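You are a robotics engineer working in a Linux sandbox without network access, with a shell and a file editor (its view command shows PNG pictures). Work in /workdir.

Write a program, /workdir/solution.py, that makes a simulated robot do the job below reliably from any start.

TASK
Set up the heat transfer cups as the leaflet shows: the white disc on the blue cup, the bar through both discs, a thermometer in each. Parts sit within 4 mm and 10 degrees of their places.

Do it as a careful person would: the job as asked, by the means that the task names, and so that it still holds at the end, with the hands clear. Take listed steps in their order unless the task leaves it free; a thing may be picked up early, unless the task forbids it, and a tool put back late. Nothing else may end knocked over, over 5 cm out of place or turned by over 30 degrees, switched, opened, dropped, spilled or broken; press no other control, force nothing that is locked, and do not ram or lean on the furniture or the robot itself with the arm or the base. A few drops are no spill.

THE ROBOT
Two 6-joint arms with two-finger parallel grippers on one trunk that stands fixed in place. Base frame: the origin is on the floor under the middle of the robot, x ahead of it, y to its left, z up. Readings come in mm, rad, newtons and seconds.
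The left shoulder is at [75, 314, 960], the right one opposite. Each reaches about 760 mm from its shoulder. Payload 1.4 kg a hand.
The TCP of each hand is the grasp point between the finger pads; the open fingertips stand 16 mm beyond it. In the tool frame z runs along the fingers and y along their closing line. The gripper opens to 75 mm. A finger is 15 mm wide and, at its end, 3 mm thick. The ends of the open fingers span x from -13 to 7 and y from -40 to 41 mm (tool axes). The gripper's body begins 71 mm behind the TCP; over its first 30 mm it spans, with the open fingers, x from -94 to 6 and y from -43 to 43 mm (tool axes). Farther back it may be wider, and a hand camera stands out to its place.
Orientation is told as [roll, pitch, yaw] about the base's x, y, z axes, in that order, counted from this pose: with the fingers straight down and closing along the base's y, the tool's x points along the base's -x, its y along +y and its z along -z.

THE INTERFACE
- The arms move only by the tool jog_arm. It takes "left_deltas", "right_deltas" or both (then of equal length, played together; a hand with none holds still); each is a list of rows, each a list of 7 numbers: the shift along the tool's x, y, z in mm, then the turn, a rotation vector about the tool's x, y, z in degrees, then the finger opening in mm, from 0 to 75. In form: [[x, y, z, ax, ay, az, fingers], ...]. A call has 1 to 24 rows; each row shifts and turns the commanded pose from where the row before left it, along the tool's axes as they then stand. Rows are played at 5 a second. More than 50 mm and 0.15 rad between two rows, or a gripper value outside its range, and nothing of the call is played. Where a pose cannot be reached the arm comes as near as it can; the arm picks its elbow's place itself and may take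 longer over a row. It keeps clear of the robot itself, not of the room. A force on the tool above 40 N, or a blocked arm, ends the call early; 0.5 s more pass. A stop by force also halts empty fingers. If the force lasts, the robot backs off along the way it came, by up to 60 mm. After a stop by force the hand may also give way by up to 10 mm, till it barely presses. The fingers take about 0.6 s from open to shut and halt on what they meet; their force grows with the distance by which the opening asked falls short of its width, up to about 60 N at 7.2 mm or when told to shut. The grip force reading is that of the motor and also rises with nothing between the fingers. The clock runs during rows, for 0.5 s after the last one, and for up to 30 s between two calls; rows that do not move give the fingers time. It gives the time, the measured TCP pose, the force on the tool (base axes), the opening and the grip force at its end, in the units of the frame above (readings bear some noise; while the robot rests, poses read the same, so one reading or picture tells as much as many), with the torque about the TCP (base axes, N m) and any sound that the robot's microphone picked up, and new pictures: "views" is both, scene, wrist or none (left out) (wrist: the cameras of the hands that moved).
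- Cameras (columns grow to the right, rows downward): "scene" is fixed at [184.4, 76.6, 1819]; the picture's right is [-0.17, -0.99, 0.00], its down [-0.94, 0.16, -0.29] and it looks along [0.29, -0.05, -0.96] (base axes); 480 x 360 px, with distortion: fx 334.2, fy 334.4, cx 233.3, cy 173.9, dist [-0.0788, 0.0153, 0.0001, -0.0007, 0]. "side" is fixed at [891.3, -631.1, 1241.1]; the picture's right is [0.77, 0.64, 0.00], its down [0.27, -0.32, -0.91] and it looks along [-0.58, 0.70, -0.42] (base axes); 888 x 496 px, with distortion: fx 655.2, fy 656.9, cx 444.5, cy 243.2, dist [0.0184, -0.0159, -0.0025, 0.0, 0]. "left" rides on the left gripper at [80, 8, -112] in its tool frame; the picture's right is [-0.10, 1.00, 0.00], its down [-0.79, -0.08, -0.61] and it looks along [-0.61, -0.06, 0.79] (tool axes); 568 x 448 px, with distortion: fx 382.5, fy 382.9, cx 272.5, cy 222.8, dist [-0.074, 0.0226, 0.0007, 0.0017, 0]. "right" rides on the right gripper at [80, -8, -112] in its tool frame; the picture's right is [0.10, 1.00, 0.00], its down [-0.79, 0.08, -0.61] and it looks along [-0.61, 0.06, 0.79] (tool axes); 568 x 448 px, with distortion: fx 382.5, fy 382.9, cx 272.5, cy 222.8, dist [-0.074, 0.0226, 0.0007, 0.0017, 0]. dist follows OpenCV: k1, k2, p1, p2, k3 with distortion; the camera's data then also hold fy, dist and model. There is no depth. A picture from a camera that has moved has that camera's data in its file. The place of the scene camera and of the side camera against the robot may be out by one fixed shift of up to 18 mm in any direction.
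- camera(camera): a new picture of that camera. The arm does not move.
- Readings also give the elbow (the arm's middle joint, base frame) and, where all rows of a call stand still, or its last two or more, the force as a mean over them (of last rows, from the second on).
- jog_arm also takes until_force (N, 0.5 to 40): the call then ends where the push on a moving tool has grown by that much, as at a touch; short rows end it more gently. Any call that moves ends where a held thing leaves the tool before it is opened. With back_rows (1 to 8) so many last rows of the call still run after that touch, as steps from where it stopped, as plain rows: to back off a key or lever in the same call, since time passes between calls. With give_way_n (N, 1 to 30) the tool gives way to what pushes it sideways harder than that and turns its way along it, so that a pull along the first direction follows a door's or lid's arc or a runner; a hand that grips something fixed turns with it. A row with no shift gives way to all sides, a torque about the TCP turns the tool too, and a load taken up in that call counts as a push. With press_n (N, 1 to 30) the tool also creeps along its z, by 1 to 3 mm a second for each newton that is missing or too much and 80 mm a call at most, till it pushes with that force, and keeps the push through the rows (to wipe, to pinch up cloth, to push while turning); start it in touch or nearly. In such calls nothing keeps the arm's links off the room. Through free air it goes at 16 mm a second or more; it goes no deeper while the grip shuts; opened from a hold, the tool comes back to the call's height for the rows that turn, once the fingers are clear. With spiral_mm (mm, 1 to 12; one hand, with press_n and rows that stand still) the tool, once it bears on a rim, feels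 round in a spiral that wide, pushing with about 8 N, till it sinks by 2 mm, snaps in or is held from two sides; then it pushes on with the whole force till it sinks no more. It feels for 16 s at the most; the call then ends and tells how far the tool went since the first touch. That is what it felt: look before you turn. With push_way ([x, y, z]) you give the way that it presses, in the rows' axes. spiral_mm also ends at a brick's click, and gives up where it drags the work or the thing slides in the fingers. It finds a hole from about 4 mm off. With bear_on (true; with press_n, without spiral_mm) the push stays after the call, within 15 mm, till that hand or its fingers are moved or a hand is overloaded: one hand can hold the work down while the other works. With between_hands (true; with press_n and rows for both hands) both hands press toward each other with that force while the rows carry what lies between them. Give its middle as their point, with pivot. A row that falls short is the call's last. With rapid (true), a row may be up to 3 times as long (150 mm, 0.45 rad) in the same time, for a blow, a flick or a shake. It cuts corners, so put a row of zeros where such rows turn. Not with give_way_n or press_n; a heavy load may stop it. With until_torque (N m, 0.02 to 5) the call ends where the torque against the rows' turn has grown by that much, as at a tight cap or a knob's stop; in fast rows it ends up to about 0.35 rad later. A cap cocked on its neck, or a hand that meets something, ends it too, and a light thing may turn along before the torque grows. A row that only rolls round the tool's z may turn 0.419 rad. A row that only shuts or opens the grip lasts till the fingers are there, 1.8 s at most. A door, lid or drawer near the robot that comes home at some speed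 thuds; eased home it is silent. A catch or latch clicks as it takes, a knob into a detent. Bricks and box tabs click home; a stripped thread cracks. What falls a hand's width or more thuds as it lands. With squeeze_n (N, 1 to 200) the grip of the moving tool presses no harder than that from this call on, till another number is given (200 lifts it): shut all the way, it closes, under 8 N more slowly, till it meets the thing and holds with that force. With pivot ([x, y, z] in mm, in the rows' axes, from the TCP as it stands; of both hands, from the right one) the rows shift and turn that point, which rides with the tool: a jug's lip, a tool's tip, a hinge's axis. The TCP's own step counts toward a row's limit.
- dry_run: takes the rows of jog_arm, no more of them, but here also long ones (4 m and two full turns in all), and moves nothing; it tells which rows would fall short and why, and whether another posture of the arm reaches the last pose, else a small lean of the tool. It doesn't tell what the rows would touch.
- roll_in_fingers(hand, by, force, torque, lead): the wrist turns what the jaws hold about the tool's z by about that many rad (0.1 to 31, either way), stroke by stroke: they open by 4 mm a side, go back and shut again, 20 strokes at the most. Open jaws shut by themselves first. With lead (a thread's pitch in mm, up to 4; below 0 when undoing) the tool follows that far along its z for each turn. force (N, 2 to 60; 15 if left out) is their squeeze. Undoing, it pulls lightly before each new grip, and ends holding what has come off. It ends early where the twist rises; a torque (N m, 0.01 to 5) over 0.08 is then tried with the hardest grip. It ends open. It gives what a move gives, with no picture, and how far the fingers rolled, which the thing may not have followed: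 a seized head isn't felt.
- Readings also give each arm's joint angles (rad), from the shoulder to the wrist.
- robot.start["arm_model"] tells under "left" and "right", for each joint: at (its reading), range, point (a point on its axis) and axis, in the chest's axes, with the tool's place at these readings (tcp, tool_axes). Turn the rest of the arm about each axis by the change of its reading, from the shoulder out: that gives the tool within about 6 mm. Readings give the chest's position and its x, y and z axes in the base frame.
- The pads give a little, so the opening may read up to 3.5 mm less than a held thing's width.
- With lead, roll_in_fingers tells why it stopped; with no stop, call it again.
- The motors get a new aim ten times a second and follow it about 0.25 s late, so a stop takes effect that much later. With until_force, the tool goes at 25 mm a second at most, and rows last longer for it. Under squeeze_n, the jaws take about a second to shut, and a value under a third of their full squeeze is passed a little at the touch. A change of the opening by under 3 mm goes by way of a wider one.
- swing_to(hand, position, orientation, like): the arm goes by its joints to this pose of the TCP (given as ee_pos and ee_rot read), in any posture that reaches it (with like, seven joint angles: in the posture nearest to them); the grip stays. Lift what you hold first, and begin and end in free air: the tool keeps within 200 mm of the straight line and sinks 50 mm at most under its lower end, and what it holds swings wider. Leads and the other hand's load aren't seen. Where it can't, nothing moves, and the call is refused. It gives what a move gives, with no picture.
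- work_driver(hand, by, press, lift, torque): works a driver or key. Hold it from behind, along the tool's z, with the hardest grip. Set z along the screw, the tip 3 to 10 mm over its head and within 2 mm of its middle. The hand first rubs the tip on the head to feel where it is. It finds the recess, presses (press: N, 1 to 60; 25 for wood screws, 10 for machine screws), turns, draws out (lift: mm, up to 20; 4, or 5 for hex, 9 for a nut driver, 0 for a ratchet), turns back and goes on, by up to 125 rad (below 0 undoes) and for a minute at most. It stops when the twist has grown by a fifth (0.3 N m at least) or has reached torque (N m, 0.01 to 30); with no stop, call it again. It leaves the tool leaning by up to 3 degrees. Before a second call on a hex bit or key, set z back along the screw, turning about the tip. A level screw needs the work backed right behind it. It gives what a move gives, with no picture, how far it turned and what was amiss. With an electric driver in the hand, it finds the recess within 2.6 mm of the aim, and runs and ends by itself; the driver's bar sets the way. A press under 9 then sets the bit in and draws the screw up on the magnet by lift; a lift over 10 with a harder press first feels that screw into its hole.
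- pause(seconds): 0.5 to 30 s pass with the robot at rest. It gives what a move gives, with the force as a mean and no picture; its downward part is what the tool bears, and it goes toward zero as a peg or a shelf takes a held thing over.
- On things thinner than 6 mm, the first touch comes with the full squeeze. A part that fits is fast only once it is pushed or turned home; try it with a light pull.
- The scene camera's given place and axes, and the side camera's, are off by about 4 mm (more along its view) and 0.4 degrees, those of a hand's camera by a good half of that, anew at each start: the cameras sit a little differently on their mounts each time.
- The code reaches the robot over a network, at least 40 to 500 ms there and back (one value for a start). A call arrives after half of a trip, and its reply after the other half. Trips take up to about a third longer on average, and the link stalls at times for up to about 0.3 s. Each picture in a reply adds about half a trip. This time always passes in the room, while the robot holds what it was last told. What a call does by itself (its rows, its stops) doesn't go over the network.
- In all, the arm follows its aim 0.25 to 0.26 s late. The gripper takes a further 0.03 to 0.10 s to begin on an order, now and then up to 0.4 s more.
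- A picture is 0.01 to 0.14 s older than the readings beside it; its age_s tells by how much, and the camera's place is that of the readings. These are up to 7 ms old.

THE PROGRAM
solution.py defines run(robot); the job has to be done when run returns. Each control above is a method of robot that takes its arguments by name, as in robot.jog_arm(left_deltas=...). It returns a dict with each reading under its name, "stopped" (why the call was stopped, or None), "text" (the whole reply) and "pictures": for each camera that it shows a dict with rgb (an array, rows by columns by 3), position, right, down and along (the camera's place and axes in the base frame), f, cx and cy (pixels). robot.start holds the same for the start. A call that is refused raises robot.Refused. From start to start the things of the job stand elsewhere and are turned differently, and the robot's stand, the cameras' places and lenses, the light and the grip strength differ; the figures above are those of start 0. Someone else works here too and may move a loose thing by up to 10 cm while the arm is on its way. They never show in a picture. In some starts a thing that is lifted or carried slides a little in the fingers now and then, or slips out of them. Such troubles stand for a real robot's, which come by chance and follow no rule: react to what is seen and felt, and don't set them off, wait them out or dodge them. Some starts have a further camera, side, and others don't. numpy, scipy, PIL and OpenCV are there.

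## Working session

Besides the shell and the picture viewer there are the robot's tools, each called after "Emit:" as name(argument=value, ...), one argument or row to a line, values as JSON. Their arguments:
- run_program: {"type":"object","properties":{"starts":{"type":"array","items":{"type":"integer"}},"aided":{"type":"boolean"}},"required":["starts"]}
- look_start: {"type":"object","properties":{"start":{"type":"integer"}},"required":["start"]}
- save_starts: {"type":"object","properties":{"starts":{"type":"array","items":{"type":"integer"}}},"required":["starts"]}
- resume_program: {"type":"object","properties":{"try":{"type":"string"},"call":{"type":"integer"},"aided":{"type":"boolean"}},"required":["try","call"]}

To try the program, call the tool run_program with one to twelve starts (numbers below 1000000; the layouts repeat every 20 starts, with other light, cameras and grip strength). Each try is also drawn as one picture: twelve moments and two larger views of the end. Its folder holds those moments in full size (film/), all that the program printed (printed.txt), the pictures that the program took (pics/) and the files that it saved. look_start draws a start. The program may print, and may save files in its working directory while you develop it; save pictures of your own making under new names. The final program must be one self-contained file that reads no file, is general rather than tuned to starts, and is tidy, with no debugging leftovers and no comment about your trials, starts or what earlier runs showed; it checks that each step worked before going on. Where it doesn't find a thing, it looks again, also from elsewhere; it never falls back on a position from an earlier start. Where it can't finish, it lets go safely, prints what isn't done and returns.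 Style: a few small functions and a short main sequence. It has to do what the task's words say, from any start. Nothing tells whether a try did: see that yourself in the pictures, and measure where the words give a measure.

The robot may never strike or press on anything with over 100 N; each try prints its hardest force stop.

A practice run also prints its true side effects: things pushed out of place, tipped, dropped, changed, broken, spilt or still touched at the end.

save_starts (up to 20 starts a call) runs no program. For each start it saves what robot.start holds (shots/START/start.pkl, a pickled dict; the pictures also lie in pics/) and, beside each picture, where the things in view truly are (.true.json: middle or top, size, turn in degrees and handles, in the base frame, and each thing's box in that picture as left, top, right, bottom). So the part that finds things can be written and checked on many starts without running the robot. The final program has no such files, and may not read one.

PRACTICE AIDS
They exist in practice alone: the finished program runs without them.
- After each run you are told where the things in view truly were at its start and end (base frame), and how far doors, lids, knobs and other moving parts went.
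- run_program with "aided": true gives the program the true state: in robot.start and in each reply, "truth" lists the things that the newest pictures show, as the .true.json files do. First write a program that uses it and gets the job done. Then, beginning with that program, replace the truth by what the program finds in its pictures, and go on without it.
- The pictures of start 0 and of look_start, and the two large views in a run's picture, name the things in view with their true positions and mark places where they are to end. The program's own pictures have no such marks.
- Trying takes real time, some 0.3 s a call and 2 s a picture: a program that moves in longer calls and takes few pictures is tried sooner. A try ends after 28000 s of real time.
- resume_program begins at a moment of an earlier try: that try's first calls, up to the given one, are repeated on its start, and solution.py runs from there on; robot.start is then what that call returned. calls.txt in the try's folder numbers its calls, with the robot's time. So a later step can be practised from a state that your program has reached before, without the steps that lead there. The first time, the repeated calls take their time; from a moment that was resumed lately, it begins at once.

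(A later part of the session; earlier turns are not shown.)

```bash
cd /workdir && cat src/j_plan.py src/k_hands.py src/m_main.py; cat dbg.py tr.py t8.py mont.py; ls runs
```

```text
# ---------------------------------------------------------------- choosing a grip

# For each part: the height at which it is held, how deep in the fingers, and its width there.
HOLDS = {"sleeve": (48, 2, 60), "white cup": (68, 10, 49), "blue cup": (68, 10, 49), "white disc": (15, 10, 58),
         "black disc": (15, 10, 58), "bar": (120, 4, 27), "thermometer": (184, 2, 7.3)}
PITCHES = np.array([-45, -30, -15, 0, 8, 16, 24, 32, 40, 48, 56, 64, 72, 80, 88]) * DEG
BAR_LEANS = np.array([(pitch, roll) for pitch in range(-45, 46, 15) for roll in range(-60, 61, 10)]) * DEG
STANDOFF, HOVER = 45, 22


class Seat:
    """Where a part goes: depth mm down openings, each a thing and a point on it; facing: a frame and a turn."""

    def __init__(self, openings, depth, facing=None):
        self.openings, self.depth, self.facing, self.spin = openings, depth, facing, 0.0
        self.base = openings[0][0]

    def pose(self, height=0.0):
        points = np.array([thing.point(point) for thing, point in self.openings])
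        along = points[-1] - points[0]
        yaw = yaw_of(self.facing[0].pose()) + self.facing[1] if self.facing else np.arctan2(along[1], along[0])
        return upright(*points.mean(0) + (height - self.depth) * Z, yaw + self.spin)


def grips(kind):
    """The ways to hold a part, as tool poses in its frame and their costs; the second axis runs round it."""
    height, depth, _ = HOLDS[kind]
    if kind == "bar":
        yaws, (pitches, rolls) = np.array([0, np.pi]), BAR_LEANS.T[..., None]
        costs = (pitches / 0.6) ** 2 + (rolls / 0.5) ** 2
    else:
        yaws, pitches, rolls = np.arange(0, 360, 15) * DEG, PITCHES[:, None], 0.0
        costs = ((pitches - 0.28) / 0.5) ** 2
    return pose(hand_turn(yaws, pitches, rolls), height * Z) @ pose(place=(3, 0, -depth)), costs + 0 * yaws


def open_width(kind):
    return min(75, HOLDS[kind][2] + 26)


def effort(bench, arm, part, place, tools, rise):
    """The cost of each way to hold a part at a place, to rise with it and to leave it."""
    tools = place @ tools
    angles = inverse(arm.side, np.array([tools, tools @ pose(place=-STANDOFF * Z), shifted(tools, rise * Z)]))
    costs = strain(angles - arm.offsets).max(0)
    fit = np.isfinite(costs)
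    own = moved_solids(place, SOLIDS[part.kind][:2 if part.kind == "bar" else 0])
    balls, solids = balls_of(open_width(part.kind)), np.concatenate([bench.world.solids(but=[part, *bench.arms]), own])
    tips = balls[:, 4] < 15
    gaps = np.minimum(clearance(arm.side, angles[:, fit], balls[~tips], solids), 4 * clearance(arm.side, angles[:, fit], balls[tips], solids)).min(0)
    costs[fit] += np.where(gaps > 4, (np.maximum(24 - gaps, 0) / 10) ** 2, np.inf)
    return costs


def rise_of(part):
    """How far a part is lifted to come clear of its rack."""
    return 25 + {"bar": 22, "thermometer": 37}.get(part.kind, 10)


def seat_effort(bench, arm, part, seat, tools):
    seat.spin = 0.0
    costs = effort(bench, arm, part, seat.pose(), tools, seat.depth + HOVER)
    return costs if seat.facing else costs.min(1, keepdims=True)


def free_spots(bench, part):
    """Some empty places on the table, between those where the kit lay."""
    pairs = np.array(bench.places)[bench.world.rng.integers(len(bench.places), size=(200, 2))]
    spots = pairs[:, 0] + bench.world.rng.random((200, 1)) * (pairs[:, 1] - pairs[:, 0])
    gaps = np.min([distance(spots + height * Z, bench.world.solids(but=[part, *bench.arms])) for height in (15, 90)], axis=0)
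    spots = spots[gaps > 62]
    return spots[np.linalg.norm(spots[:, :2] - (380, 0), axis=1).argsort()][:40:4]


def plan_move(bench, part, seat, arms):
    """The arm and grip that take a part to its seat, or else to a stop on the table: (arm, grip, seat)."""
    tools, costs = grips(part.kind)
    taking = {arm: costs + effort(bench, arm, part, part.pose(), tools, rise_of(part)) for arm in arms}
    seating = {arm: seat_effort(bench, arm, part, seat, tools) for arm in bench.arms}
    options = [(taking[arm] + seating[arm], arm, seat) for arm in arms]
    if min(total.min() for total, _, _ in options) > 7 and part.kind not in ("bar", "thermometer"):
        for point in free_spots(bench, part):
            there = {arm: effort(bench, arm, part, upright(*point), tools, 35) for arm in bench.arms}
            for steps in range(0, tools.shape[1], 1 if seat.facing else tools.shape[1]):
                turned = {arm: np.roll(there[arm], -steps, 1) for arm in bench.arms}
                onward = min((costs + turned[arm] + seating[arm]).min() for arm in bench.arms)
                stop = Seat([(bench.table, point - TABLE * Z)], 0, seat.facing and (bench.table, steps * 15 * DEG))
                options += [(taking[arm] + (turned[arm] if seat.facing else turned[arm].min(1, keepdims=True)) + onward + 5, arm, stop)
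                            for arm in arms]
    total, arm, target = min(options, key=lambda option: option[0].min())
    if not np.isfinite(total.min()):
        raise Trouble("the %s is out of reach" % part.kind)
    best = np.unravel_index(total.argmin(), total.shape)
    dev("plan", part, arm, tools[best], total.min(), target is seat)
    return arm, tools[best], target


def choose_spin(bench, arm, part, seat):
    """Picks the turn about the upright in which a held part is best put down."""
    spins = np.radians([0] if seat.facing else [0, 180] if part.kind == "bar" else range(0, 360, 10))
    seat.spin = 0.0
    costs = effort(bench, arm, part, seat.pose(), upright(0, 0, 0, spins) @ inv(part.local), seat.depth + HOVER)
    if not np.isfinite(costs.min()):
        raise Trouble("the %s cannot be brought to its place" % part.kind)
    turns = inverse(arm.side, seat.pose() @ upright(0, 0, 0, spins) @ inv(part.local))[:, 4:]
    seat.spin = spins[np.nanargmin(costs + (turns ** 2).sum(1))]


# ---------------------------------------------------------------- taking and putting

SEARCH = [(0, 0), (0, 0), (1, 0), (-0.5, 0.9), (-0.5, -0.9), (-2, 0), (1, 1.7), (1, -1.7)]


def home_in(arm, goal, points, tolerance, tries=8):
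    """Corrects the tool's pose until these points of it are within tolerance, sideways, of their goal."""
    for _ in range(tries):
        miss = apply(goal, points) - apply(arm.pose(), points)
        if np.linalg.norm(miss * (1, 1, 0.4), axis=1).max() < tolerance:
            return
        arm.glide(goal, step=6, rest=2)


def holds(arm, part):
    return HOLDS[part.kind][2] - 5.5 < arm.opening < HOLDS[part.kind][2] + 5


def take_hold(bench, arm, part):
    """Shuts the fingers, which centre the part and square it up."""
    arm.fingers(0)
    dev("grip", arm, part)
    if not holds(arm, part):
        raise Trouble("the fingers missed the %s" % part.kind)
    held, middle = inv(arm.pose()) @ part.pose(), HOLDS[part.kind][0] * Z
    axis = held[:3, 0 if part.kind == "bar" else 2]
    turn = rot(np.cross(axis, unit(axis * (1, 0, 1)))) @ held[:3, :3]
    held = pose(turn, apply(held, middle[None])[0] * (1, 0, 1) - turn @ middle)
    bench.world.settle(part, arm, arm.pose() @ held, spread((1.5, 0.7, 1.5), (1, 2.5, 1.5)), pose(turn.T, middle))
    if part.kind == "bar":
        bench.world.loosen(part, spread(0, (5, 0, 0)), pose(place=middle))
    arm.load = part


def pick_up(bench, part, seat):
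    """Takes a part from where it stands; gives the arm and the place that it can be brought to."""
    arm = bench.nearest_arm(part.point())
    locate(bench, arm, part)
    arm, grip, target = plan_move(bench, part, seat, bench.arms)
    bench.other(arm).park()
    arm.fingers(open_width(part.kind))
    back = pose(place=-STANDOFF * Z)
    arm.travel(inverse(arm.side, part.pose() @ grip @ back))
    for _ in range(3):
        before = part.pose()
        if part not in look(bench, arm, bench.around(part.point(), 110))[1]:
            raise Trouble("the %s is not where it was" % part.kind)
        if np.linalg.norm(rotvec(inv(before) @ part.pose())) > 15 * DEG:
            raise Trouble("the %s has been turned" % part.kind)
        if np.linalg.norm((part.pose() @ grip @ back - arm.pose())[:3, 3]) < 6:
            break
        arm.glide(part.pose() @ grip @ back)
    home_in(arm, part.pose() @ grip @ pose(place=-24 * Z), np.zeros((1, 3)), 2, tries=3)
    arm.glide(part.pose() @ grip, step=5)
    home_in(arm, part.pose() @ grip, np.zeros((1, 3)), 1.2, tries=3)
    take_hold(bench, arm, part)
    arm.glide(shifted(arm.pose(), rise_of(part) * Z), step=6)
    return arm, target


def see_load(bench, arm, part, others=()):
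    """Checks that a part is still held and finds how it lies in the fingers."""
    axes = pose(part.local[:3, :3].T, HOLDS[part.kind][0] * Z)
    for sigma in (spread((0.7, 0.1, 0.7), (0.2, 1, 0.2)), spread((5, 0.5, 5), (1, 10, 5))):
        if not holds(arm, part):
            raise Trouble("the %s has slipped out of the fingers" % part.kind)
        bench.world.loosen(part, sigma, axes)
        if part in look(bench, arm, [part, *others])[1]:
            return


def watch(bench, arm, part, seat, bearings):
    """Lets the other hand see the part and its seat from a new side."""
    helper, mouth = bench.other(arm), seat.pose(seat.depth)
    points = apply(mouth, np.array([(x, 0, z) for x in ((-LEG, LEG) if part.kind == "bar" else (0,)) for z in (2, 20, 50)]))
    seated = arm_solids(arm.side, inverse(arm.side, seat.pose() @ inv(part.local)), open_width(part.kind))
    helper.travel(vantage(bench, helper, points, 190, 40 * DEG, [part, seat.base],
                          lambda azimuth: sum(6 * np.cos(azimuth - old) ** 4 for old in bearings[-2:]),
                          np.concatenate([bench.world.solids(but=[helper]), seated])))
    bearings.append(bearing(helper, points[0]))
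    return part in look(bench, helper, bench.around(points[0], 135))[1]


def lower(arm, part, seat, aside):
    """Lets a part down step by step until it is held up; gives its height above the seat."""
    height = (part.point() - seat.pose()[:3, 3])[2]
    while height > -12:
        height -= 4 if height > seat.depth - 8 or height < 8 else 8
        arm.glide(shifted(seat.pose(height), aside) @ inv(part.local), step=4, rest=2, free=False)
        reached = (part.point() - seat.pose()[:3, 3])[2]
        dev("lower", arm, part, seat, height)
        if reached > height + 5.5:
            break
    return reached


def let_go(bench, arm, part, base):
    """Opens the fingers without a jerk and draws them back."""
    arm.play([arm.joints])
    place = part.pose()
    arm.fingers(open_width(part.kind))
    bench.world.settle(part, base, place, spread((1, 1, 2), (1.5, 1.5, 2)))
    arm.load = None
    arm.glide(arm.pose() @ pose(place=-STANDOFF * Z), step=6)


def put_in(bench, arm, part, seat):
    """Brings a held part to its seat and lets it down into it."""
    choose_spin(bench, arm, part, seat)
    arm.travel(inverse(arm.side, seat.pose(seat.depth + HOVER) @ inv(part.local)))
    neighbours = [thing for thing in bench.around(seat.pose()[:3, 3], 135) if thing is not part]
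    see_load(bench, arm, part, neighbours)
    tall = part.kind in ("bar", "thermometer")
    feet = np.array([(x, 0, 0) for x in ((-LEG, LEG) if part.kind == "bar" else (-10, 10))])
    bearings = [] if tall else [bearing(arm, part.point())]
    for attempt, (x, y) in enumerate(SEARCH):
        aside = np.array([x, y, 0.0])
        home_in(arm, shifted(seat.pose(seat.depth + 7), aside) @ inv(part.local), apply(part.local, feet), 2, tries=2)
        see_load(bench, arm, part, neighbours)
        for _ in range(2 if tall and attempt == 0 else tall or attempt > 0):
            watch(bench, arm, part, seat, bearings)
        home_in(arm, shifted(seat.pose(seat.depth + 4), aside) @ inv(part.local), apply(part.local, feet), 0.6 if seat.depth else 3)
        dev("hover", bench, arm, part, seat)
        left = lower(arm, part, seat, aside)
        if left < min(4, 0.5 * seat.depth + 3):
            break
        arm.glide(shifted(arm.pose(), (seat.depth + 7 - left) * Z), step=4, free=False)
    else:
        raise Trouble("the %s does not go in" % part.kind)
    let_go(bench, arm, part, None if seat.base is bench.table else seat.base)
    look(bench, arm, [part, *neighbours])
    dev("placed", bench, part, seat)


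def fit_part(bench, part, seat):
    for _ in range(4):
        try:
            arm, target = pick_up(bench, part, seat)
        except Trouble as trouble:
            dev("trouble", trouble)
            continue
        see_load(bench, arm, part)
        put_in(bench, arm, part, target)
        if target is seat:
            return
    raise Trouble("the %s could not be fitted" % part.kind)


# ---------------------------------------------------------------- the job

def steps_of(bench):
    """The leaflet's steps as (part, seat); the cold side is the holder's -x, the hot side its +x."""
    sleeves = sorted(bench.find("sleeve"), key=lambda sleeve: (inv(bench.holder.pose()) @ sleeve.pose())[0, 3])
    cups, discs = bench.find("white cup", "blue cup"), bench.find("black disc", "white disc")
    right = BASES[bench.nearest_arm(bench.find("block")[0].point()).side]
    sides = sorted((0, 1), key=lambda i: -np.linalg.norm(bench.holder.point(WELLS[i]) - right))
    thermometers = sorted(bench.find("thermometer"), key=lambda thing: np.linalg.norm(thing.point() - right))
    return ([(sleeves[i], Seat([(bench.holder, WELLS[i])], 14)) for i in sides]
            + [(cups[i], Seat([(sleeves[i], 60 * Z)], 54)) for i in sides]
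            + [(discs[i], Seat([(cups[i], 75 * Z)], 8.2, (bench.holder, np.pi * i))) for i in sides]
            + [(bench.find("bar")[0], Seat([(disc, SLOT) for disc in discs], 82))]
            + [(thermometer, Seat([(discs[i], HOLE)], 82)) for thermometer, i in zip(thermometers, sides)])


def run(robot):
    bench = Bench(robot)
    survey(bench, bench.things[:-3])
    bench.places = [thing.point() for thing in bench.things[1:-3]]
    read_label(bench)
    for part, seat in steps_of(bench):
        fit_part(bench, part, seat)
    for arm in bench.arms:
        arm.park()
import pickle,json,glob,time
from core import *
from mont import mont
np.set_printoptions(precision=2,suppress=True,linewidth=170)
KIND={'weighted cup holder':'holder','small sleeve':'sleeve','small white cup':'white cup','small blue cup':'blue cup','small white disc':'white disc','small black disc':'black disc','small wrapped bar':'bar','short thermometer':'thermometer','bar stand':'stand','drilled block':'block','heat transfer leaflet':'leaflet'}
def true_pose(t): return upright(t['centre'][0],t['centre'][1],t['foot_top_z'][0],t['yaw']*DEG)
def campose(p): return pose(np.array([p['right'],p['down'],p['along']]).T,p['position'])
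def ortho(T):
    u,_,v=np.linalg.svd(T[:3,:3]); return pose(u@v,T[:3,3])
def draw(pic,matches,s=2,mask=False):
    im=cv2.resize(pic.rgb[...,::-1].astype(np.uint8),None,fx=s,fy=s,interpolation=cv2.INTER_CUBIC)
    if mask:
        c,_=cv2.findContours(cv2.resize(pic.covered.astype(np.uint8),None,fx=s,fy=s),cv2.RETR_LIST,cv2.CHAIN_APPROX_NONE); cv2.drawContours(im,c,-1,(255,255,0),1)
    for m in matches:
        if not hasattr(m,'debug'): continue
        e,px,n,o,me=m.debug
        for p,oo,mm in zip(px,o,me):
            cv2.circle(im,tuple(np.round((p+.5)*s-.5).astype(int)),1 if s>1 else 0,(0,255,0) if mm>.4 and abs(oo)<1.2 else (0,0,255),-1)
    return im
import json,pickle,glob,numpy as np
def things(i):
    seen={}
    for f in sorted(glob.glob(f'shots/{i}/pics/*.true.json')):
        for t in json.load(open(f))['things']:
            seen[(t['name'],tuple(t['centre']))]=t
    out=list(seen.values()); names=[t['name'] for t in out]
    if 'bar stand' not in names:
        b=out[names.index('small wrapped bar')]; out.append({**b,'name':'bar stand','foot_top_z':[740,770]})
    if 'drilled block' not in names:
        a,b=[t for t in out if t['name']=='short thermometer']; out.append({**a,'name':'drilled block','centre':list((np.array(a['centre'])+b['centre'])/2-[2,0,0]),'foot_top_z':[740,785]})
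    return out
# offline planning check on true layouts
from dbg import *
import core,tr,sys
class R: pass
def bench_of(i):
    r=R(); r.start=pickle.load(open(f'shots/{i}/start.pkl','rb')); b=Bench(r); T=tr.things(i); used=set()
    pic=Picture(r.start['pictures']['scene'],b.scene); spot(b.world,pic,b.things[0])
    for th in b.things[1:-3]:
        t=[k for k,t in enumerate(T) if KIND.get(t['name'])==th.kind and k not in used][0]; used.add(t); b.world.settle(th,None,true_pose(T[t]),standing(1,1))
    b.places=[t.point() for t in b.things[1:-3]]
    for a in b.arms: a.joints=PARKING[a.side]
    return b
if __name__=='__main__':
  for i in map(int,sys.argv[1:]):
    b=bench_of(i); out=f'{i}'; t0=time.time()
    def dev(t,*a):
        global out
        if t=='plan':
            z=a[2][:3,2]; out+=f' {a[0].kind[:2]}{a[0].kind[-3]}:{a[1].side[0]}{np.degrees(np.arccos(-z[2])):.0f}/{a[3]:.0f}'+('' if a[4] else 'R')
    core.dev=dev
    for part,seat in steps_of(b):
        try:
            for k in range(4):
                arm,g,tg=plan_move(b,part,seat,b.arms); b.world.settle(part,None,tg.pose(),np.zeros(6))
                if tg is seat: break
        except Trouble as e: out+=f' {part.kind}:XX'; b.world.settle(part,None,seat.pose(),np.zeros(6))
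    print(out,f'{time.time()-t0:.0f}s',flush=True)
import sys,cv2,numpy as np
def mont(ims,out='v/a.png',cols=3,scale=1):
    ims=[cv2.imread(i) if isinstance(i,str) else i for i in ims]
    if scale!=1: ims=[cv2.resize(i,None,fx=scale,fy=scale,interpolation=cv2.INTER_CUBIC if scale>1 else cv2.INTER_AREA) for i in ims]
    h=max(i.shape[0] for i in ims); w=max(i.shape[1] for i in ims); cols=min(cols,len(ims)); rows=-(-len(ims)//cols)
    M=np.zeros((rows*h,cols*w,3),np.uint8)
    for k,i in enumerate(ims): M[k//cols*h:k//cols*h+i.shape[0],k%cols*w:k%cols*w+i.shape[1]]=i
    cv2.imwrite(out,M)
if __name__=='__main__': mont(sys.argv[3:],cols=int(sys.argv[1]),scale=float(sys.argv[2]))
002_start5
003_start17
004_start18
005_start38
006_start58
007_start58
008_start58
009_start58
010_start58
```

```bash
cd /workdir && cat runs/010_start58/log.txt | cut -c1-220 | head -220; ls runs/010_start58 runs/010_start58/film
```

```text
=== STEP 3 after call 122 t 0 real 0
pic 1 c127 t371 right blue cup 0.92 n148 s1|sleeve 0.92 n48 s2
PLAN blue cup [ 367.9 -153.2  740. ] yaw -0 right z [ 27.6   0.  -96.1] cost 0.0 direct
pic 2 c130 t380 right blue cup 0.00 n174 s0 NO
  trouble the blue cup is not where it was
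pic 3 c132 t384 right blue cup 0.01 n145 s1 NO|sleeve 0.92 n133 s1
pic 4 c135 t396 scene 
pic 5 c139 t411 right stand 0.93 n126 s2|blue cup 0.81 n148 s4|sleeve 0.91 n55 s0|bar 0.61 n52 s0
PLAN blue cup [ 444.4 -145.4  740.1] yaw -0 right z [ 27.6   0.  -96.1] cost 0.0 direct
pic 6 c142 t421 right blue cup 0.86 n175 s1
  grip blue cup c146 opening 48.1 force 27.7 point [-1.7 -0.6 11.8] offsets [-0.3 -0.4 -0.5 -1.9  0.4  1.3]
pic 7 c148 t436 right blue cup 0.83 n192 s0
pic 8 c150 t442 right holder 0.80 n151 s17|blue cup 0.88 n192 s0|sleeve 0.66 n48 s9|sleeve 0.83 n107 s4|white cup 0.93 n22 s1
pic 9 c152 t448 right holder 0.79 n167 s5|blue cup 0.88 n192 s0|sleeve 0.67 n39 s6|sleeve 0.79 n110 s3|white cup 0.76 n12 s0 NO
  hover c156 xyz [-0.2 -0.  57.9] rot [-0.1  0.1  0. ] sd [9.1 8.7 8.6] /10 point [-2.3 -0.2 11.1]
    lower 53.9 xyz [ 0.   1.1 54.3] rot [0.  0.1 0.2] F [0.1 0.2 2. ]
    lower 49.9 xyz [ 0.9  0.1 49.6] rot [-0.  -0.  -0.1] F [0.6 0.4 1.1]
    lower 45.9 xyz [ 1.3  0.9 48.8] rot [ 0.1 -0.2 -0.1] F [-0.1 -0.7  1.3]
    lower 37.9 xyz [-0.   0.4 37.7] rot [-0.1 -0.1 -0.1] F [ 0.5 -0.6  0.5]
    lower 29.9 xyz [ 0.1 -0.5 29.8] rot [ 0.   0.1 -0.3] F [ 0.6 -0.1  0.8]
    lower 21.9 xyz [-0.4  1.6 23.1] rot [ 0.2 -0.1 -0.1] F [ 0.2 -0.3  1.5]
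    lower 13.9 xyz [ 0.7  0.1 14.8] rot [-0.1 -0.  -0.1] F [ 0.  -0.2  1. ]
    lower 5.9 xyz [1.  0.4 6.6] rot [ 0.  -0.3 -0.1] F [0.3 0.2 0.9]
    lower 1.9 xyz [0.3 0.2 1.8] rot [ 0.  -0.2 -0.1] F [-0.8 -0.6  1.4]
    lower -2.1 xyz [ 1.   0.8 -0.7] rot [-0.  -0.3 -0. ] F [ 0.4 -1.1  2. ]
    lower -6.1 xyz [ 1.1  0.7 -0.9] rot [-0.  -0.3 -0. ] F [-1.9 -1.3  3.2]
    lower -10.1 xyz [ 1.5  1.  -1.2] rot [-0.  -0.4 -0. ] F [-0.6 -0.6  6.1]
pic 10 c172 t488 right holder 0.79 n228 s1|blue cup 0.90 n106 s3|sleeve 0.62 n55 s1|sleeve 0.75 n117 s20|white cup 0.93 n60 s8
PLACED blue cup xyz [ 0.9  1.4 -1.3] rot [-0.5  0.3  0.1] at [367.5 -10.2 756. ]
=== STEP 4 after call 172 t 488 real 83
  slot black disc 252 1.00/0.64
pic 11 c178 t512 left black disc 0.88 n132 s0
PLAN black disc [545.4 445.8 740. ] yaw -107 left z [ 13.8  23.9 -96.1] cost 0.0 direct
  slot black disc 0 0.99/0.61
pic 12 c181 t520 left black disc 0.88 n166 s0
  grip black disc c184 opening 56.3 force 25.9 point [-1.4 -2.5  8.8] offsets [-0.   0.9 -1.9  1.  -0.3 -1. ]
pic 13 c186 t532 left black disc 0.77 n179 s3
pic 14 c189 t543 left holder 0.64 n237 s5|blue cup 0.45 n51 s34 NO|black disc 0.73 n179 s0|sleeve 0.40 n114 s50 NO|sleeve 0.47 n67 s4 NO|white cup 0.56 n83 s51 NO
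pic 15 c192 t550 left holder 0.64 n256 s1|blue cup 0.56 n40 s37 NO|black disc 0.70 n179 s0|sleeve 0.33 n122 s25 NO|sleeve 0.48 n58 s3 NO|white cup 0.21 n67 s0 NO
  hover c194 xyz [-0.  -0.2 11.8] rot [ 0.  -0.1  0.2] sd [5.7 7.8 7.2] /10 point [-3.7 -0.1  9.8]
    lower 7.8 xyz [-0.3 -0.2  7. ] rot [ 0.2  0.  -0. ] F [ 0.2 -0.2 -0.1]
    lower 3.8 xyz [0.6 1.  5.9] rot [ 0.1 -0.  -0.1] F [0.5 0.1 3.2]
    lower -0.2 xyz [1.1 0.3 5.4] rot [0.4 0.4 0.2] F [0.9 0.3 6.4]
pic 16 c200 t566 left holder 0.64 n256 s1|blue cup 0.54 n39 s28 NO|black disc 0.71 n179 s0|sleeve 0.17 n122 s0 NO|sleeve 0.51 n57 s4|white cup 0.34 n67 s4 NO
pic 17 c203 t580 right holder 0.65 n84 s2|blue cup 0.75 n96 s5|black disc 0.39 n84 s13 NO|sleeve 0.33 n87 s6 NO|sleeve 0.46 n41 s4 NO|white cup 0.12 n68 s0 NO
  hover c211 xyz [-0.4  0.6 12. ] rot [-0.2  0.1 -0.2] sd [11.6 13.3 12.2] /10 point [-3.7 -0.   9.8]
    lower 8.0 xyz [-0.7  1.   6.7] rot [-0.3 -0.   0.2] F [ 0.6 -0.4  2.3]
    lower 4.0 xyz [-2.   0.6  4.7] rot [-0.3  0.1 -0.1] F [ 0.  -0.2  5.5]
    lower 0.0 xyz [-0.9  1.9  4.4] rot [-0.2  0.1  0.1] F [-1.1 -0.5  6.9]
    lower -4.0 xyz [-1.1  0.4  3.5] rot [ 0.1  0.  -0.1] F [-0.3  1.1  8. ]
pic 18 c219 t612 left holder 0.64 n248 s3|blue cup 0.09 n28 s0 NO|black disc 0.85 n161 s23|sleeve 0.53 n104 s50 NO|sleeve 0.42 n79 s7 NO|white cup 0.09 n24 s0 NO
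PLACED black disc xyz [ 1.7 -3.2  0.4] rot [-0.2  0.7  0.5] at [400.3  88.5 824.5]
=== STEP 5 after call 219 t 612 real 169
  slot white disc 0 1.00/0.59
pic 19 c225 t635 left holder 0.92 n23 s2|white disc 0.95 n172 s1
PLAN white disc [530.3  34.9 739.7] yaw 179 right z [-13.7 -51.2 -84.8] cost 0.7 direct
  slot white disc 0 0.99/0.65
pic 20 c233 t666 right white disc 0.92 n204 s0
  slot white disc 0 0.98/0.65
pic 21 c235 t670 right white disc 0.92 n206 s0
  grip white disc c238 opening 56.3 force 27.0 point [0.4 2.3 9.9] offsets [-0.1  0.2 -1.1 -1.3  0.   0.8]
pic 22 c240 t683 right white disc 0.71 n238 s0
pic 23 c243 t694 right holder 0.90 n51 s1|blue cup 0.75 n105 s31|white disc 0.55 n237 s1|black disc 0.14 n122 s2 NO|sleeve 0.46 n51 s7 NO|sleeve 0.60 n112 s38 NO
pic 24 c245 t699 right holder 0.78 n79 s3|blue cup 0.66 n61 s5|white disc 0.64 n237 s0|black disc 0.14 n107 s1 NO|sleeve 0.49 n70 s15 NO|sleeve 0.56 n136 s28
  hover c245 xyz [ 0.1  0.2 12.9] rot [ 0.1 -0.3  0.5] sd [1.2 3.3 2.1] /10 point [ 0.2 -0.3  9.5]
    lower 8.9 xyz [-1.4  0.5  7.7] rot [0.2 0.1 0.1] F [-1.6 -1.7 -0.5]
    lower 4.9 xyz [0.4 0.  6.1] rot [ 0.  -0.1 -0.1] F [-0.1  0.1  1.5]
    lower 0.9 xyz [0.2 0.2 2.1] rot [ 0.1  0.  -0.1] F [0.5 0.1 0.9]
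    lower -3.1 xyz [ 0.8 -0.8  1.7] rot [-0.2  0.2  0.1] F [-0.5  1.6  6.6]
    lower -7.1 xyz [ 0.4 -0.4  1.4] rot [-0.2  0.2  0.1] F [-0.7  0.6  8.5]
pic 25 c254 t719 right holder 0.77 n66 s1|blue cup 0.43 n12 s1 NO|white disc 0.86 n207 s3|black disc 0.20 n135 s8 NO|sleeve 0.67 n75 s28|sleeve 0.67 n115 s10
PLACED white disc xyz [ 0.8 -1.1  0.8] rot [-0.4  0.6  0.5] at [365.4 -10.2 825.5]
=== STEP 6 after call 254 t 719 real 238
pic 26 c256 t726 right stand 0.92 n162 s4|block 0.91 n132 s3|bar 0.52 n169 s2|thermometer 0.83 n73 s2
PLAN bar [ 560.  -143.2  747.6] yaw 99 right z [ 25.9 -33.  -90.8] cost 0.8 direct
pic 27 c260 t740 right stand 0.77 n93 s2|bar 0.58 n110 s13
  grip bar c264 opening 23.8 force 27.3 point [-2.1  0.6  3. ] offsets [ 0.4  0.  -1.  -1.6 -0.4  1.3]
pic 28 c266 t755 right bar 0.61 n129 s4
pic 29 c268 t763 right holder 0.71 n67 s2|black disc 0.51 n92 s58 NO|sleeve 0.64 n49 s4|bar 0.59 n129 s1
pic 30 c270 t768 right holder 0.69 n79 s4|black disc 0.24 n88 s1 NO|sleeve 0.52 n67 s2|bar 0.61 n128 s0
pic 31 c273 t781 left holder 0.81 n134 s3|white disc 0.72 n84 s1|black disc 0.73 n93 s10|sleeve 0.74 n80 s7|sleeve 0.69 n42 s1|white cup 0.08 n23 s0 NO|bar 0.54 n148 s13
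pic 32 c277 t797 left holder 0.69 n225 s4|white disc 0.48 n100 s17 NO|black disc 0.67 n81 s19|sleeve 0.55 n69 s3|sleeve 0.28 n73 s1 NO|white cup 0.13 n20 s0 NO|bar 0.34 n146 s12 NO
  hover c283 xyz [-0.1 -0.6 85.9] rot [-0.   0.1  0. ] sd [11.7 11.8 12.3] /10 point [-3.2 -0.3  0.9]
    lower 81.9 xyz [-0.4 -2.3 80.1] rot [-0.   0.3 -0. ] F [-0.7 -0.1  0.7]
    lower 77.9 xyz [-0.4 -1.3 79.1] rot [-0.   0.2 -0. ] F [0.2 1.1 3.8]
    lower 73.9 xyz [ 4.8 -1.6 78.3] rot [-0.9 -0.1 -0.4] F [0.2 1.7 6.5]
    lower 65.9 xyz [14.2 -3.  77. ] rot [-2.6 -0.5 -1. ] F [1.8 1.6 8.1]
pic 33 c290 t821 right holder 0.65 n80 s3|black disc 0.06 n89 s0 NO|sleeve 0.35 n65 s1 NO|bar 0.29 n128 s4 NO
pic 34 c291 t824 right holder 0.63 n78 s0|black disc 0.06 n87 s0 NO|sleeve 0.33 n65 s1 NO|bar 0.45 n145 s15
pic 35 c293 t829 left holder 0.73 n171 s1|white disc 0.60 n108 s25|black disc 0.25 n83 s0 NO|sleeve 0.51 n69 s2|sleeve 0.56 n73 s3|white cup 0.02 n20 s0 NO|bar 0.36 n142 s2
  hover c301 xyz [ 5.1 -3.7 89.3] rot [-1.2  0.2 -0.2] sd [20.  21.1 21.2] /10 point [ -0.9  -0.2 -13.6]
    lower 85.3 xyz [-18.5   8.7  56.1] rot [4.8 1.4 0.4] F [-0.5 -0.1 -0.4]
    lower 81.3 xyz [-11.1   5.8  65.1] rot [2.8 0.4 0.3] F [ 2.7  1.7 -0.4]
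    lower 77.3 xyz [-10.6   5.7  63. ] rot [2.7 0.4 0.2] F [ 1.9  2.7 -0.1]
    lower 73.3 xyz [-10.2   5.5  59.3] rot [2.5 0.5 0.3] F [2.1 2.3 0.8]
    lower 65.3 xyz [-9.   5.5 52.9] rot [2.6 0.1 0.1] F [1.8 4.6 1.5]
    lower 57.3 xyz [-13.8   9.3  46.7] rot [ 3.1 -0.   0.7] F [1.7 3.1 0.5]
    lower 49.3 xyz [-14.7   8.5  37.5] rot [ 3.5 -0.1  0.6] F [0.9 4.4 0.7]
    lower 41.3 xyz [-14.5   9.5  31.8] rot [ 3.4 -0.4  0.7] F [0.4 1.9 0.4]
    lower 33.3 xyz [-12.4  11.   25.9] rot [ 3.2 -0.8  0.7] F [0.8 2.3 0.8]
    lower 25.3 xyz [-12.3  11.2  18.6] rot [ 3.1 -1.1  0.8] F [0.8 3.  1.2]
    lower 17.3 xyz [-15.4   5.6  -1.7] rot [3.4 0.6 0.6] F [-0.9  0.1  1. ]
    lower 9.3 xyz [-13.7   7.   -2.6] rot [3.2 0.1 0.6] F [1.7 3.3 0.6]
    lower 1.3 xyz [-15.    8.7  -8.2] rot [ 3.5 -0.3  0.8] F [1.5 3.7 0.4]
    lower -2.7 xyz [-14.    9.8  -9.6] rot [ 3.4 -0.6  0.9] F [1.1 3.5 1.8]
    lower -6.7 xyz [-13.8  10.1 -14.7] rot [ 3.3 -0.8  0.8] F [0.2 2.  0.8]
    lower -10.7 xyz [-12.9  11.4 -14.7] rot [ 3.2 -1.2  0.8] F [0.  1.4 0.7]
    lower -14.7 xyz [-18.2   6.1 -32.7] rot [3.9 0.6 1. ] F [-2.  -0.5  2.5]
pic 36 c322 t894 right holder 0.32 n101 s2 NO|white disc 0.15 n146 s3 NO|black disc 0.14 n93 s0 NO|sleeve 0.33 n67 s7 NO|sleeve 0.65 n37 s5|bar 0.38 n71 s6 NO
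PLACED bar xyz [-19.    6.8 -32.3] rot [4.1 0.5 1. ] at [362.6  47.2 729.2]
=== STEP 7 after call 322 t 894 real 409
pic 37 c328 t923 right stand 0.93 n115 s3|block 0.91 n124 s16|thermometer 0.77 n91 s1|thermometer 0.84 n48 s3
PLAN thermometer [ 517.9 -296.   748.4] yaw 68 right z [-32.1 -55.7 -76.6] cost 0.7 direct
pic 38 c331 t934 right block 0.89 n51 s0|thermometer 0.80 n102 s2|thermometer 0.91 n61 s8
pic 39 c333 t938 right block 0.95 n21 s0|thermometer 0.82 n78 s3|thermometer 0.87 n78 s1
  grip thermometer c340 opening 5.8 force 28.7 point [-6.5 -0.1  3.6] offsets [ 0.6 -0.2 -0.7 -1.9  0.2  1.2]
pic 40 c342 t960 right thermometer 0.90 n66 s0
pic 41 c345 t970 right thermometer 0.91 n65 s1
pic 42 c348 t976 right thermometer 0.91 n67 s0
pic 43 c351 t988 left holder 0.54 n189 s4|white disc 0.03 n57 s0 NO|black disc 0.04 n73 s0 NO|sleeve 0.08 n67 s0 NO|sleeve 0.06 n38 s0 NO|white cup 0.10 n17 s0 NO|bar 0.27 n40 s3 NO|thermometer 0.77 n100 s6
pic 44 c354 t1000 left holder 0.62 n213 s3|white disc 0.05 n89 s0 NO|black disc 0.02 n75 s0 NO|sleeve 0.15 n69 s0 NO|sleeve 0.16 n67 s0 NO|white cup 0.09 n16 s0 NO|bar 0.26 n55 s0 NO|thermometer 0.54 n101 s10
  hover c362 xyz [-2.7 -2.2 85.1] rot [ 0.2 -0.3  0.2] sd [24.6 22.8 26. ] /10 point [-6.4  0.   4. ]
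    lower 81.1 xyz [ 0.6 -1.2 82.3] rot [ 0.1  0.2 -0.3] F [2.8 3.1 2. ]
    lower 77.1 xyz [ 0.8 -0.2 76.8] rot [ 0.   0.2 -0.1] F [2.6 3.  1.2]
    lower 73.1 xyz [-0.9 -1.2 71.7] rot [ 0.2 -0.1  0.1] F [3.  2.8 1.2]
    lower 65.1 xyz [ 1.2 -2.3 65.1] rot [ 0.3  0.3 -0.3] F [2.6 2.3 1.9]
    lower 57.1 xyz [ 2.6  1.4 64.9] rot [-0.7  0.6 -0.2] F [1.7 2.2 2.1]
pic 45 c371 t1033 right thermometer 0.88 n68 s0
pic 46 c373 t1040 left holder 0.53 n181 s2|white disc 0.08 n111 s0 NO|black disc 0.07 n64 s0 NO|sleeve 0.11 n74 s0 NO|sleeve 0.09 n79 s0 NO|white cup 0.01 n20 s0 NO|bar 0.34 n63 s1 NO|thermometer 0.49 n100 s2
  hover c373 xyz [ 0.2 -0.3 86. ] rot [0.6 0.1 0.1] sd [12.7  6.2  4.2] /10 point [-6.6  0.   4.1]
    lower 82.0 xyz [-3.1  0.7 82.7] rot [ 0.  -0.4  0.5] F [2.5 3.7 1.4]
    lower 78.0 xyz [-0.9 -1.  78. ] rot [ 0.1 -0.   0.1] F [2.7 3.3 1.7]
    lower 74.0 xyz [-0.4 -0.8 73.8] rot [0.1 0.1 0. ] F [3.1 2.3 1.1]
    lower 70.0 xyz [-2.  -0.6 71.1] rot [ 0.  -0.2  0.3] F [2.4 3.  1.4]
    lower 62.0 xyz [-1.7 -1.8 63.4] rot [ 0.3 -0.2  0.1] F [2.9 2.8 1. ]
    lower 54.0 xyz [-0.3  1.1 61.5] rot [-0.5  0.  -0.2] F [2.  2.  2.8]
pic 47 c382 t1060 right thermometer 0.90 n67 s0
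pic 48 c385 t1073 left holder 0.59 n190 s4|white disc 0.01 n56 s0 NO|black disc 0.03 n74 s0 NO|sleeve 0.07 n67 s0 NO|sleeve 0.09 n38 s0 NO|white cup 0.14 n17 s0 NO|bar 0.12 n40 s3 NO|thermometer 0.72 n103 s1
  hover c386 xyz [ 0.7  0.1 86.2] rot [ 0.1 -0.2 -0.1] sd [ 8.6 12.6  9.8] /10 point [-6.6  0.   4.1]
    lower 82.2 xyz [-1.5  0.3 81.9] rot [-0.  -0.3  0.3] F [2.7 2.5 1.6]
    lower 78.2 xyz [ 1.  -2.8 75.5] rot [ 0.4  0.  -0.2] F [3.4 2.5 1.6]
    lower 74.2 xyz [ 0.4 -0.8 74.2] rot [ 0.1 -0.2  0.1] F [2.6 2.1 1.1]
    lower 70.2 xyz [-1.4 -1.1 68. ] rot [ 0.5 -0.2  0.1] F [2.2 2.6 1.6]
    lower 62.2 xyz [-1.4  0.1 61.8] rot [ 0.  -0.2  0.2] F [2.3 2.8 2.1]
    lower 54.2 xyz [ 0.4  0.  61.7] rot [-0.4  0.1 -0.1] F [1.  1.  1.4]
pic 49 c394 t1092 right thermometer 0.90 n66 s0
pic 50 c396 t1099 left holder 0.56 n210 s1|white disc 0.04 n66 s0 NO|black disc 0.01 n72 s0 NO|sleeve 0.06 n67 s0 NO|sleeve 0.08 n59 s0 NO|white cup 0.09 n18 s0 NO|bar 0.13 n52 s6 NO|thermometer 0.62 n102 s0
  hover c401 xyz [-0.2  0.5 85.9] rot [ 0.1  0.1 -0.1] sd [17.5 16.  18.6] /10 point [-6.5  0.   4. ]
    lower 81.9 xyz [-2.   1.9 80.5] rot [-0.  -0.3  0.2] F [2.9 3.8 1.5]
    lower 77.9 xyz [-1.9  0.7 76.8] rot [ 0.2 -0.2  0. ] F [2.8 2.4 1.5]
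    lower 73.9 xyz [ 0.2 -0.8 72. ] rot [ 0.3  0.1 -0.2] F [3.1 3.2 2. ]
    lower 65.9 xyz [-0.9  0.2 63.7] rot [ 0.1 -0.2  0.1] F [3.1 2.8 1.6]
    lower 57.9 xyz [-1.3  2.2 61.9] rot [-0.3 -0.  -0. ] F [2.5 3.4 2.8]
    lower 49.9 xyz [ 0.7  7.2 62. ] rot [-1.3  0.5  0.3] F [1.6 2.2 3. ]
pic 51 c410 t1126 right thermometer 0.87 n68 s0
pic 52 c413 t1139 left holder 0.55 n181 s3|white disc 0.09 n111 s1 NO|black disc 0.12 n62 s0 NO|sleeve 0.14 n74 s0 NO|sleeve 0.07 n79 s0 NO|white cup 0.02 n20 s0 NO|bar 0.36 n63 s1 NO|thermometer 0.52 n100 s2
  hover c415 xyz [-1.  -1.  85.5] rot [ 0.1  0.  -0. ] sd [15.5 10.1  8.9] /10 point [-6.4  0.   3.9]
    lower 81.5 xyz [-0.8 -1.1 81.4] rot [ 0.1 -0.2 -0.1] F [2.3 3.6 0.2]
    lower 77.5 xyz [-0.9 -0.8 76.3] rot [ 0.2 -0.   0. ] F [2.3 3.3 1.4]
    lower 73.5 xyz [-0.7 -1.3 71.6] rot [ 0.2 -0.2  0.1] F [2.8 3.1 0.9]
    lower 65.5 xyz [-1.6 -1.3 64.3] rot [ 0.2 -0.   0.2] F [2.4 2.7 0.8]
    lower 57.5 xyz [ 1.  -1.2 61.4] rot [-0.2  0.3 -0.2] F [1.8 2.4 2.7]
    lower 49.5 xyz [ 4.4  8.3 58. ] rot [-1.8  0.6  0.1] F [-0.2 -0.5  2.5]
pic 53 c424 t1162 right thermometer 0.87 n68 s0
pic 54 c428 t1179 left holder 0.37 n160 s3 NO|white disc 0.23 n36 s4 NO|black disc 0.19 n90 s1 NO|sleeve 0.23 n87 s2 NO|sleeve 0.29 n28 s1 NO|white cup 0.35 n24 s3 NO|bar 0.37 n44 s21 NO|thermometer 0.73 n96 s2
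  hover c436 xyz [-1.7 -2.2 85.4] rot [ 0.2 -0.1 -0.2] sd [34.1 38.9 35.6] /10 point [-6.3 -0.   3.7]
    lower 81.4 xyz [-2.7  1.8 80.5] rot [-0.1 -0.2  0.1] F [2.5 3.1 1.5]
    lower 77.4 xyz [-2.7  0.7 77.2] rot [ 0.1 -0.2  0. ] F [3.2 3.5 2.4]
    lower 73.4 xyz [-2.6  0.8 72.9] rot [ 0.1 -0.2  0. ] F [2.9 3.5 1.5]
    lower 65.4 xyz [-1.9  0.6 65.3] rot [ 0.1 -0.2 -0. ] F [3.4 2.5 1.4]
    lower 57.4 xyz [-1.8  1.3 59.4] rot [-0.1 -0.1  0. ] F [2.2 3.6 1.8]
    lower 49.4 xyz [ 1.5  5.3 57.7] rot [-1.   0.4  0. ] F [2.1 2.8 1.4]
pic 55 c445 t1212 right thermometer 0.89 n66 s0
pic 56 c448 t1222 left holder 0.57 n212 s1|white disc 0.05 n69 s0 NO|black disc 0.02 n73 s0 NO|sleeve 0.04 n67 s0 NO|sleeve 0.06 n59 s0 NO|white cup 0.02 n18 s0 NO|bar 0.10 n52 s1 NO|thermometer 0.59 n101 s2
  hover c456 xyz [ 0.7 -0.  86. ] rot [ 0.1 -0.2 -0. ] sd [19.2 17.8 19. ] /10 point [-6.4 -0.   3.8]
    lower 82.0 xyz [ 1.4  2.2 86.4] rot [-0.3  0.2  0.1] F [2.2 2.8 0.8]
    lower 78.0 xyz [ 1.7  2.5 79.1] rot [-0.1  0.1  0.1] F [1.7 2.6 0.7]
    lower 74.0 xyz [ 2.5  3.2 75.2] rot [-0.2  0.3 -0. ] F [2.6 2.6 1.3]
    lower 70.0 xyz [ 3.4  2.9 71.7] rot [-0.5  0.2 -0.1] F [1.2 2.6 0.9]
    lower 62.0 xyz [ 1.6  3.9 66. ] rot [-0.4  0.2  0. ] F [2.3 2.6 1.9]
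    lower 54.0 xyz [ 2.8  2.9 58.1] rot [-0.3  0.3 -0.1] F [1.7 1.9 1.3]
    lower 46.0 xyz [ 6.9  8.  54.2] rot [-1.1  0.8 -0. ] F [1.6 3.8 2. ]
pic 57 c466 t1258 right thermometer 0.88 n68 s0
pic 58 c469 t1270 left holder 0.53 n180 s2|white disc 0.07 n112 s0 NO|black disc 0.10 n64 s0 NO|sleeve 0.05 n73 s0 NO|sleeve 0.09 n79 s0 NO|white cup 0.02 n20 s0 NO|bar 0.32 n63 s1 NO|thermometer 0.45 n100 s3
  hover c472 xyz [ 1.3 -1.5 86.7] rot [-0.1  0.2  0.1] sd [16.9 12.4 12. ] /10 point [-6.3 -0.   3.7]
    lower 82.7 xyz [ 0.8  0.1 87.1] rot [-0.3  0.   0.2] F [2.7 1.8 0.2]
    lower 78.7 xyz [ 1.5 -1.3 79.7] rot [-0.   0.1 -0.1] F [2.3 3.2 0.9]
    lower 74.7 xyz [ 1.8 -0.6 76.1] rot [-0.2 -0.  -0.1] F [2.5 3.5 1.6]
    lower 70.7 xyz [ 1.9 -0.7 72.9] rot [-0. -0. -0.] F [2.  2.1 1. ]
    lower 62.7 xyz [ 1.7 -1.9 64. ] rot [-0.  -0.   0.1] F [3.1 3.4 1.3]
    lower 54.7 xyz [ 2.  -0.4 58.2] rot [-0.1  0.  -0. ] F [1.9 3.4 1.4]
    lower 46.7 xyz [ 5.1  2.7 54.3] rot [-0.8  0.5 -0.1] F [2.5 2.2 1.4]
Traceback (most recent call last):
  File "/workdir/devrun.py", line 66, in run
    fit_part(bench,*steps[i])
    ~~~~~~~~^^^^^^^^^^^^^^^^^
  File "/workdir/core.py", line 1347, in fit_part
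    put_in(bench, arm, part, target)
    ~~~~~~^^^^^^^^^^^^^^^^^^^^^^^^^^
  File "/workdir/core.py", line 1333, in put_in
    raise Trouble("the %s does not go in" % part.kind)
core.Trouble: the thermometer does not go in

runs/010_start58:
b001.pkl
b002.pkl
b003.pkl
b005.pkl
b006.pkl
b007.pkl
b008.pkl
b009.pkl
b010.pkl
b011.pkl
b012.pkl
b013.pkl
b014.pkl
b015.pkl
b016.pkl
b017.pkl
b018.pkl
b019.pkl
b020.pkl
b021.pkl
b022.pkl
b023.pkl
b024.pkl
b025.pkl
b026.pkl
b027.pkl
b028.pkl
b029.pkl
b030.pkl
b031.pkl
b032.pkl
b033.pkl
b034.pkl
b035.pkl
b036.pkl
b037.pkl
b038.pkl
b039.pkl
b040.pkl
b041.pkl
b042.pkl
b043.pkl
b044.pkl
b045.pkl
b046.pkl
b047.pkl
b048.pkl
b049.pkl
b050.pkl
b051.pkl
b052.pkl
b053.pkl
b054.pkl
b055.pkl
b056.pkl
b057.pkl
b058.pkl
calls.txt
fail.pkl
film
film.png
log.txt
o001.jpg
o002.jpg
o003.jpg
o004.jpg
o005.jpg
o006.jpg
o007.jpg
o008.jpg
o009.jpg
o010.jpg
o011.jpg
o012.jpg
o013.jpg
o014.jpg
o015.jpg
o016.jpg
o017.jpg
o018.jpg
o019.jpg
o020.jpg
o021.jpg
o022.jpg
o023.jpg
o024.jpg
o025.jpg
o026.jpg
o027.jpg
o028.jpg
o029.jpg
o030.jpg
o031.jpg
o032.jpg
o033.jpg
o034.jpg
o035.jpg
o036.jpg
o037.jpg
o038.jpg
o039.jpg
o040.jpg
o041.jpg
o042.jpg
o043.jpg
o044.jpg
o045.jpg
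o046.jpg
o047.jpg
o048.jpg
o049.jpg
o050.jpg
o051.jpg
o052.jpg
o053.jpg
o054.jpg
o055.jpg
o056.jpg
o057.jpg
o058.jpg
pics
printed.txt
solution.py
step3.pkl
step4.pkl
step5.pkl
step6.pkl
step7.pkl

runs/010_start58/film:
00_0s.png
01_44s.png
02_87s.png
03_136s.png
04_202s.png
05_287s.png
06_442s.png
07_620s.png
08_818s.png
09_958s.png
10_1123s.png
11_1295s.png
```

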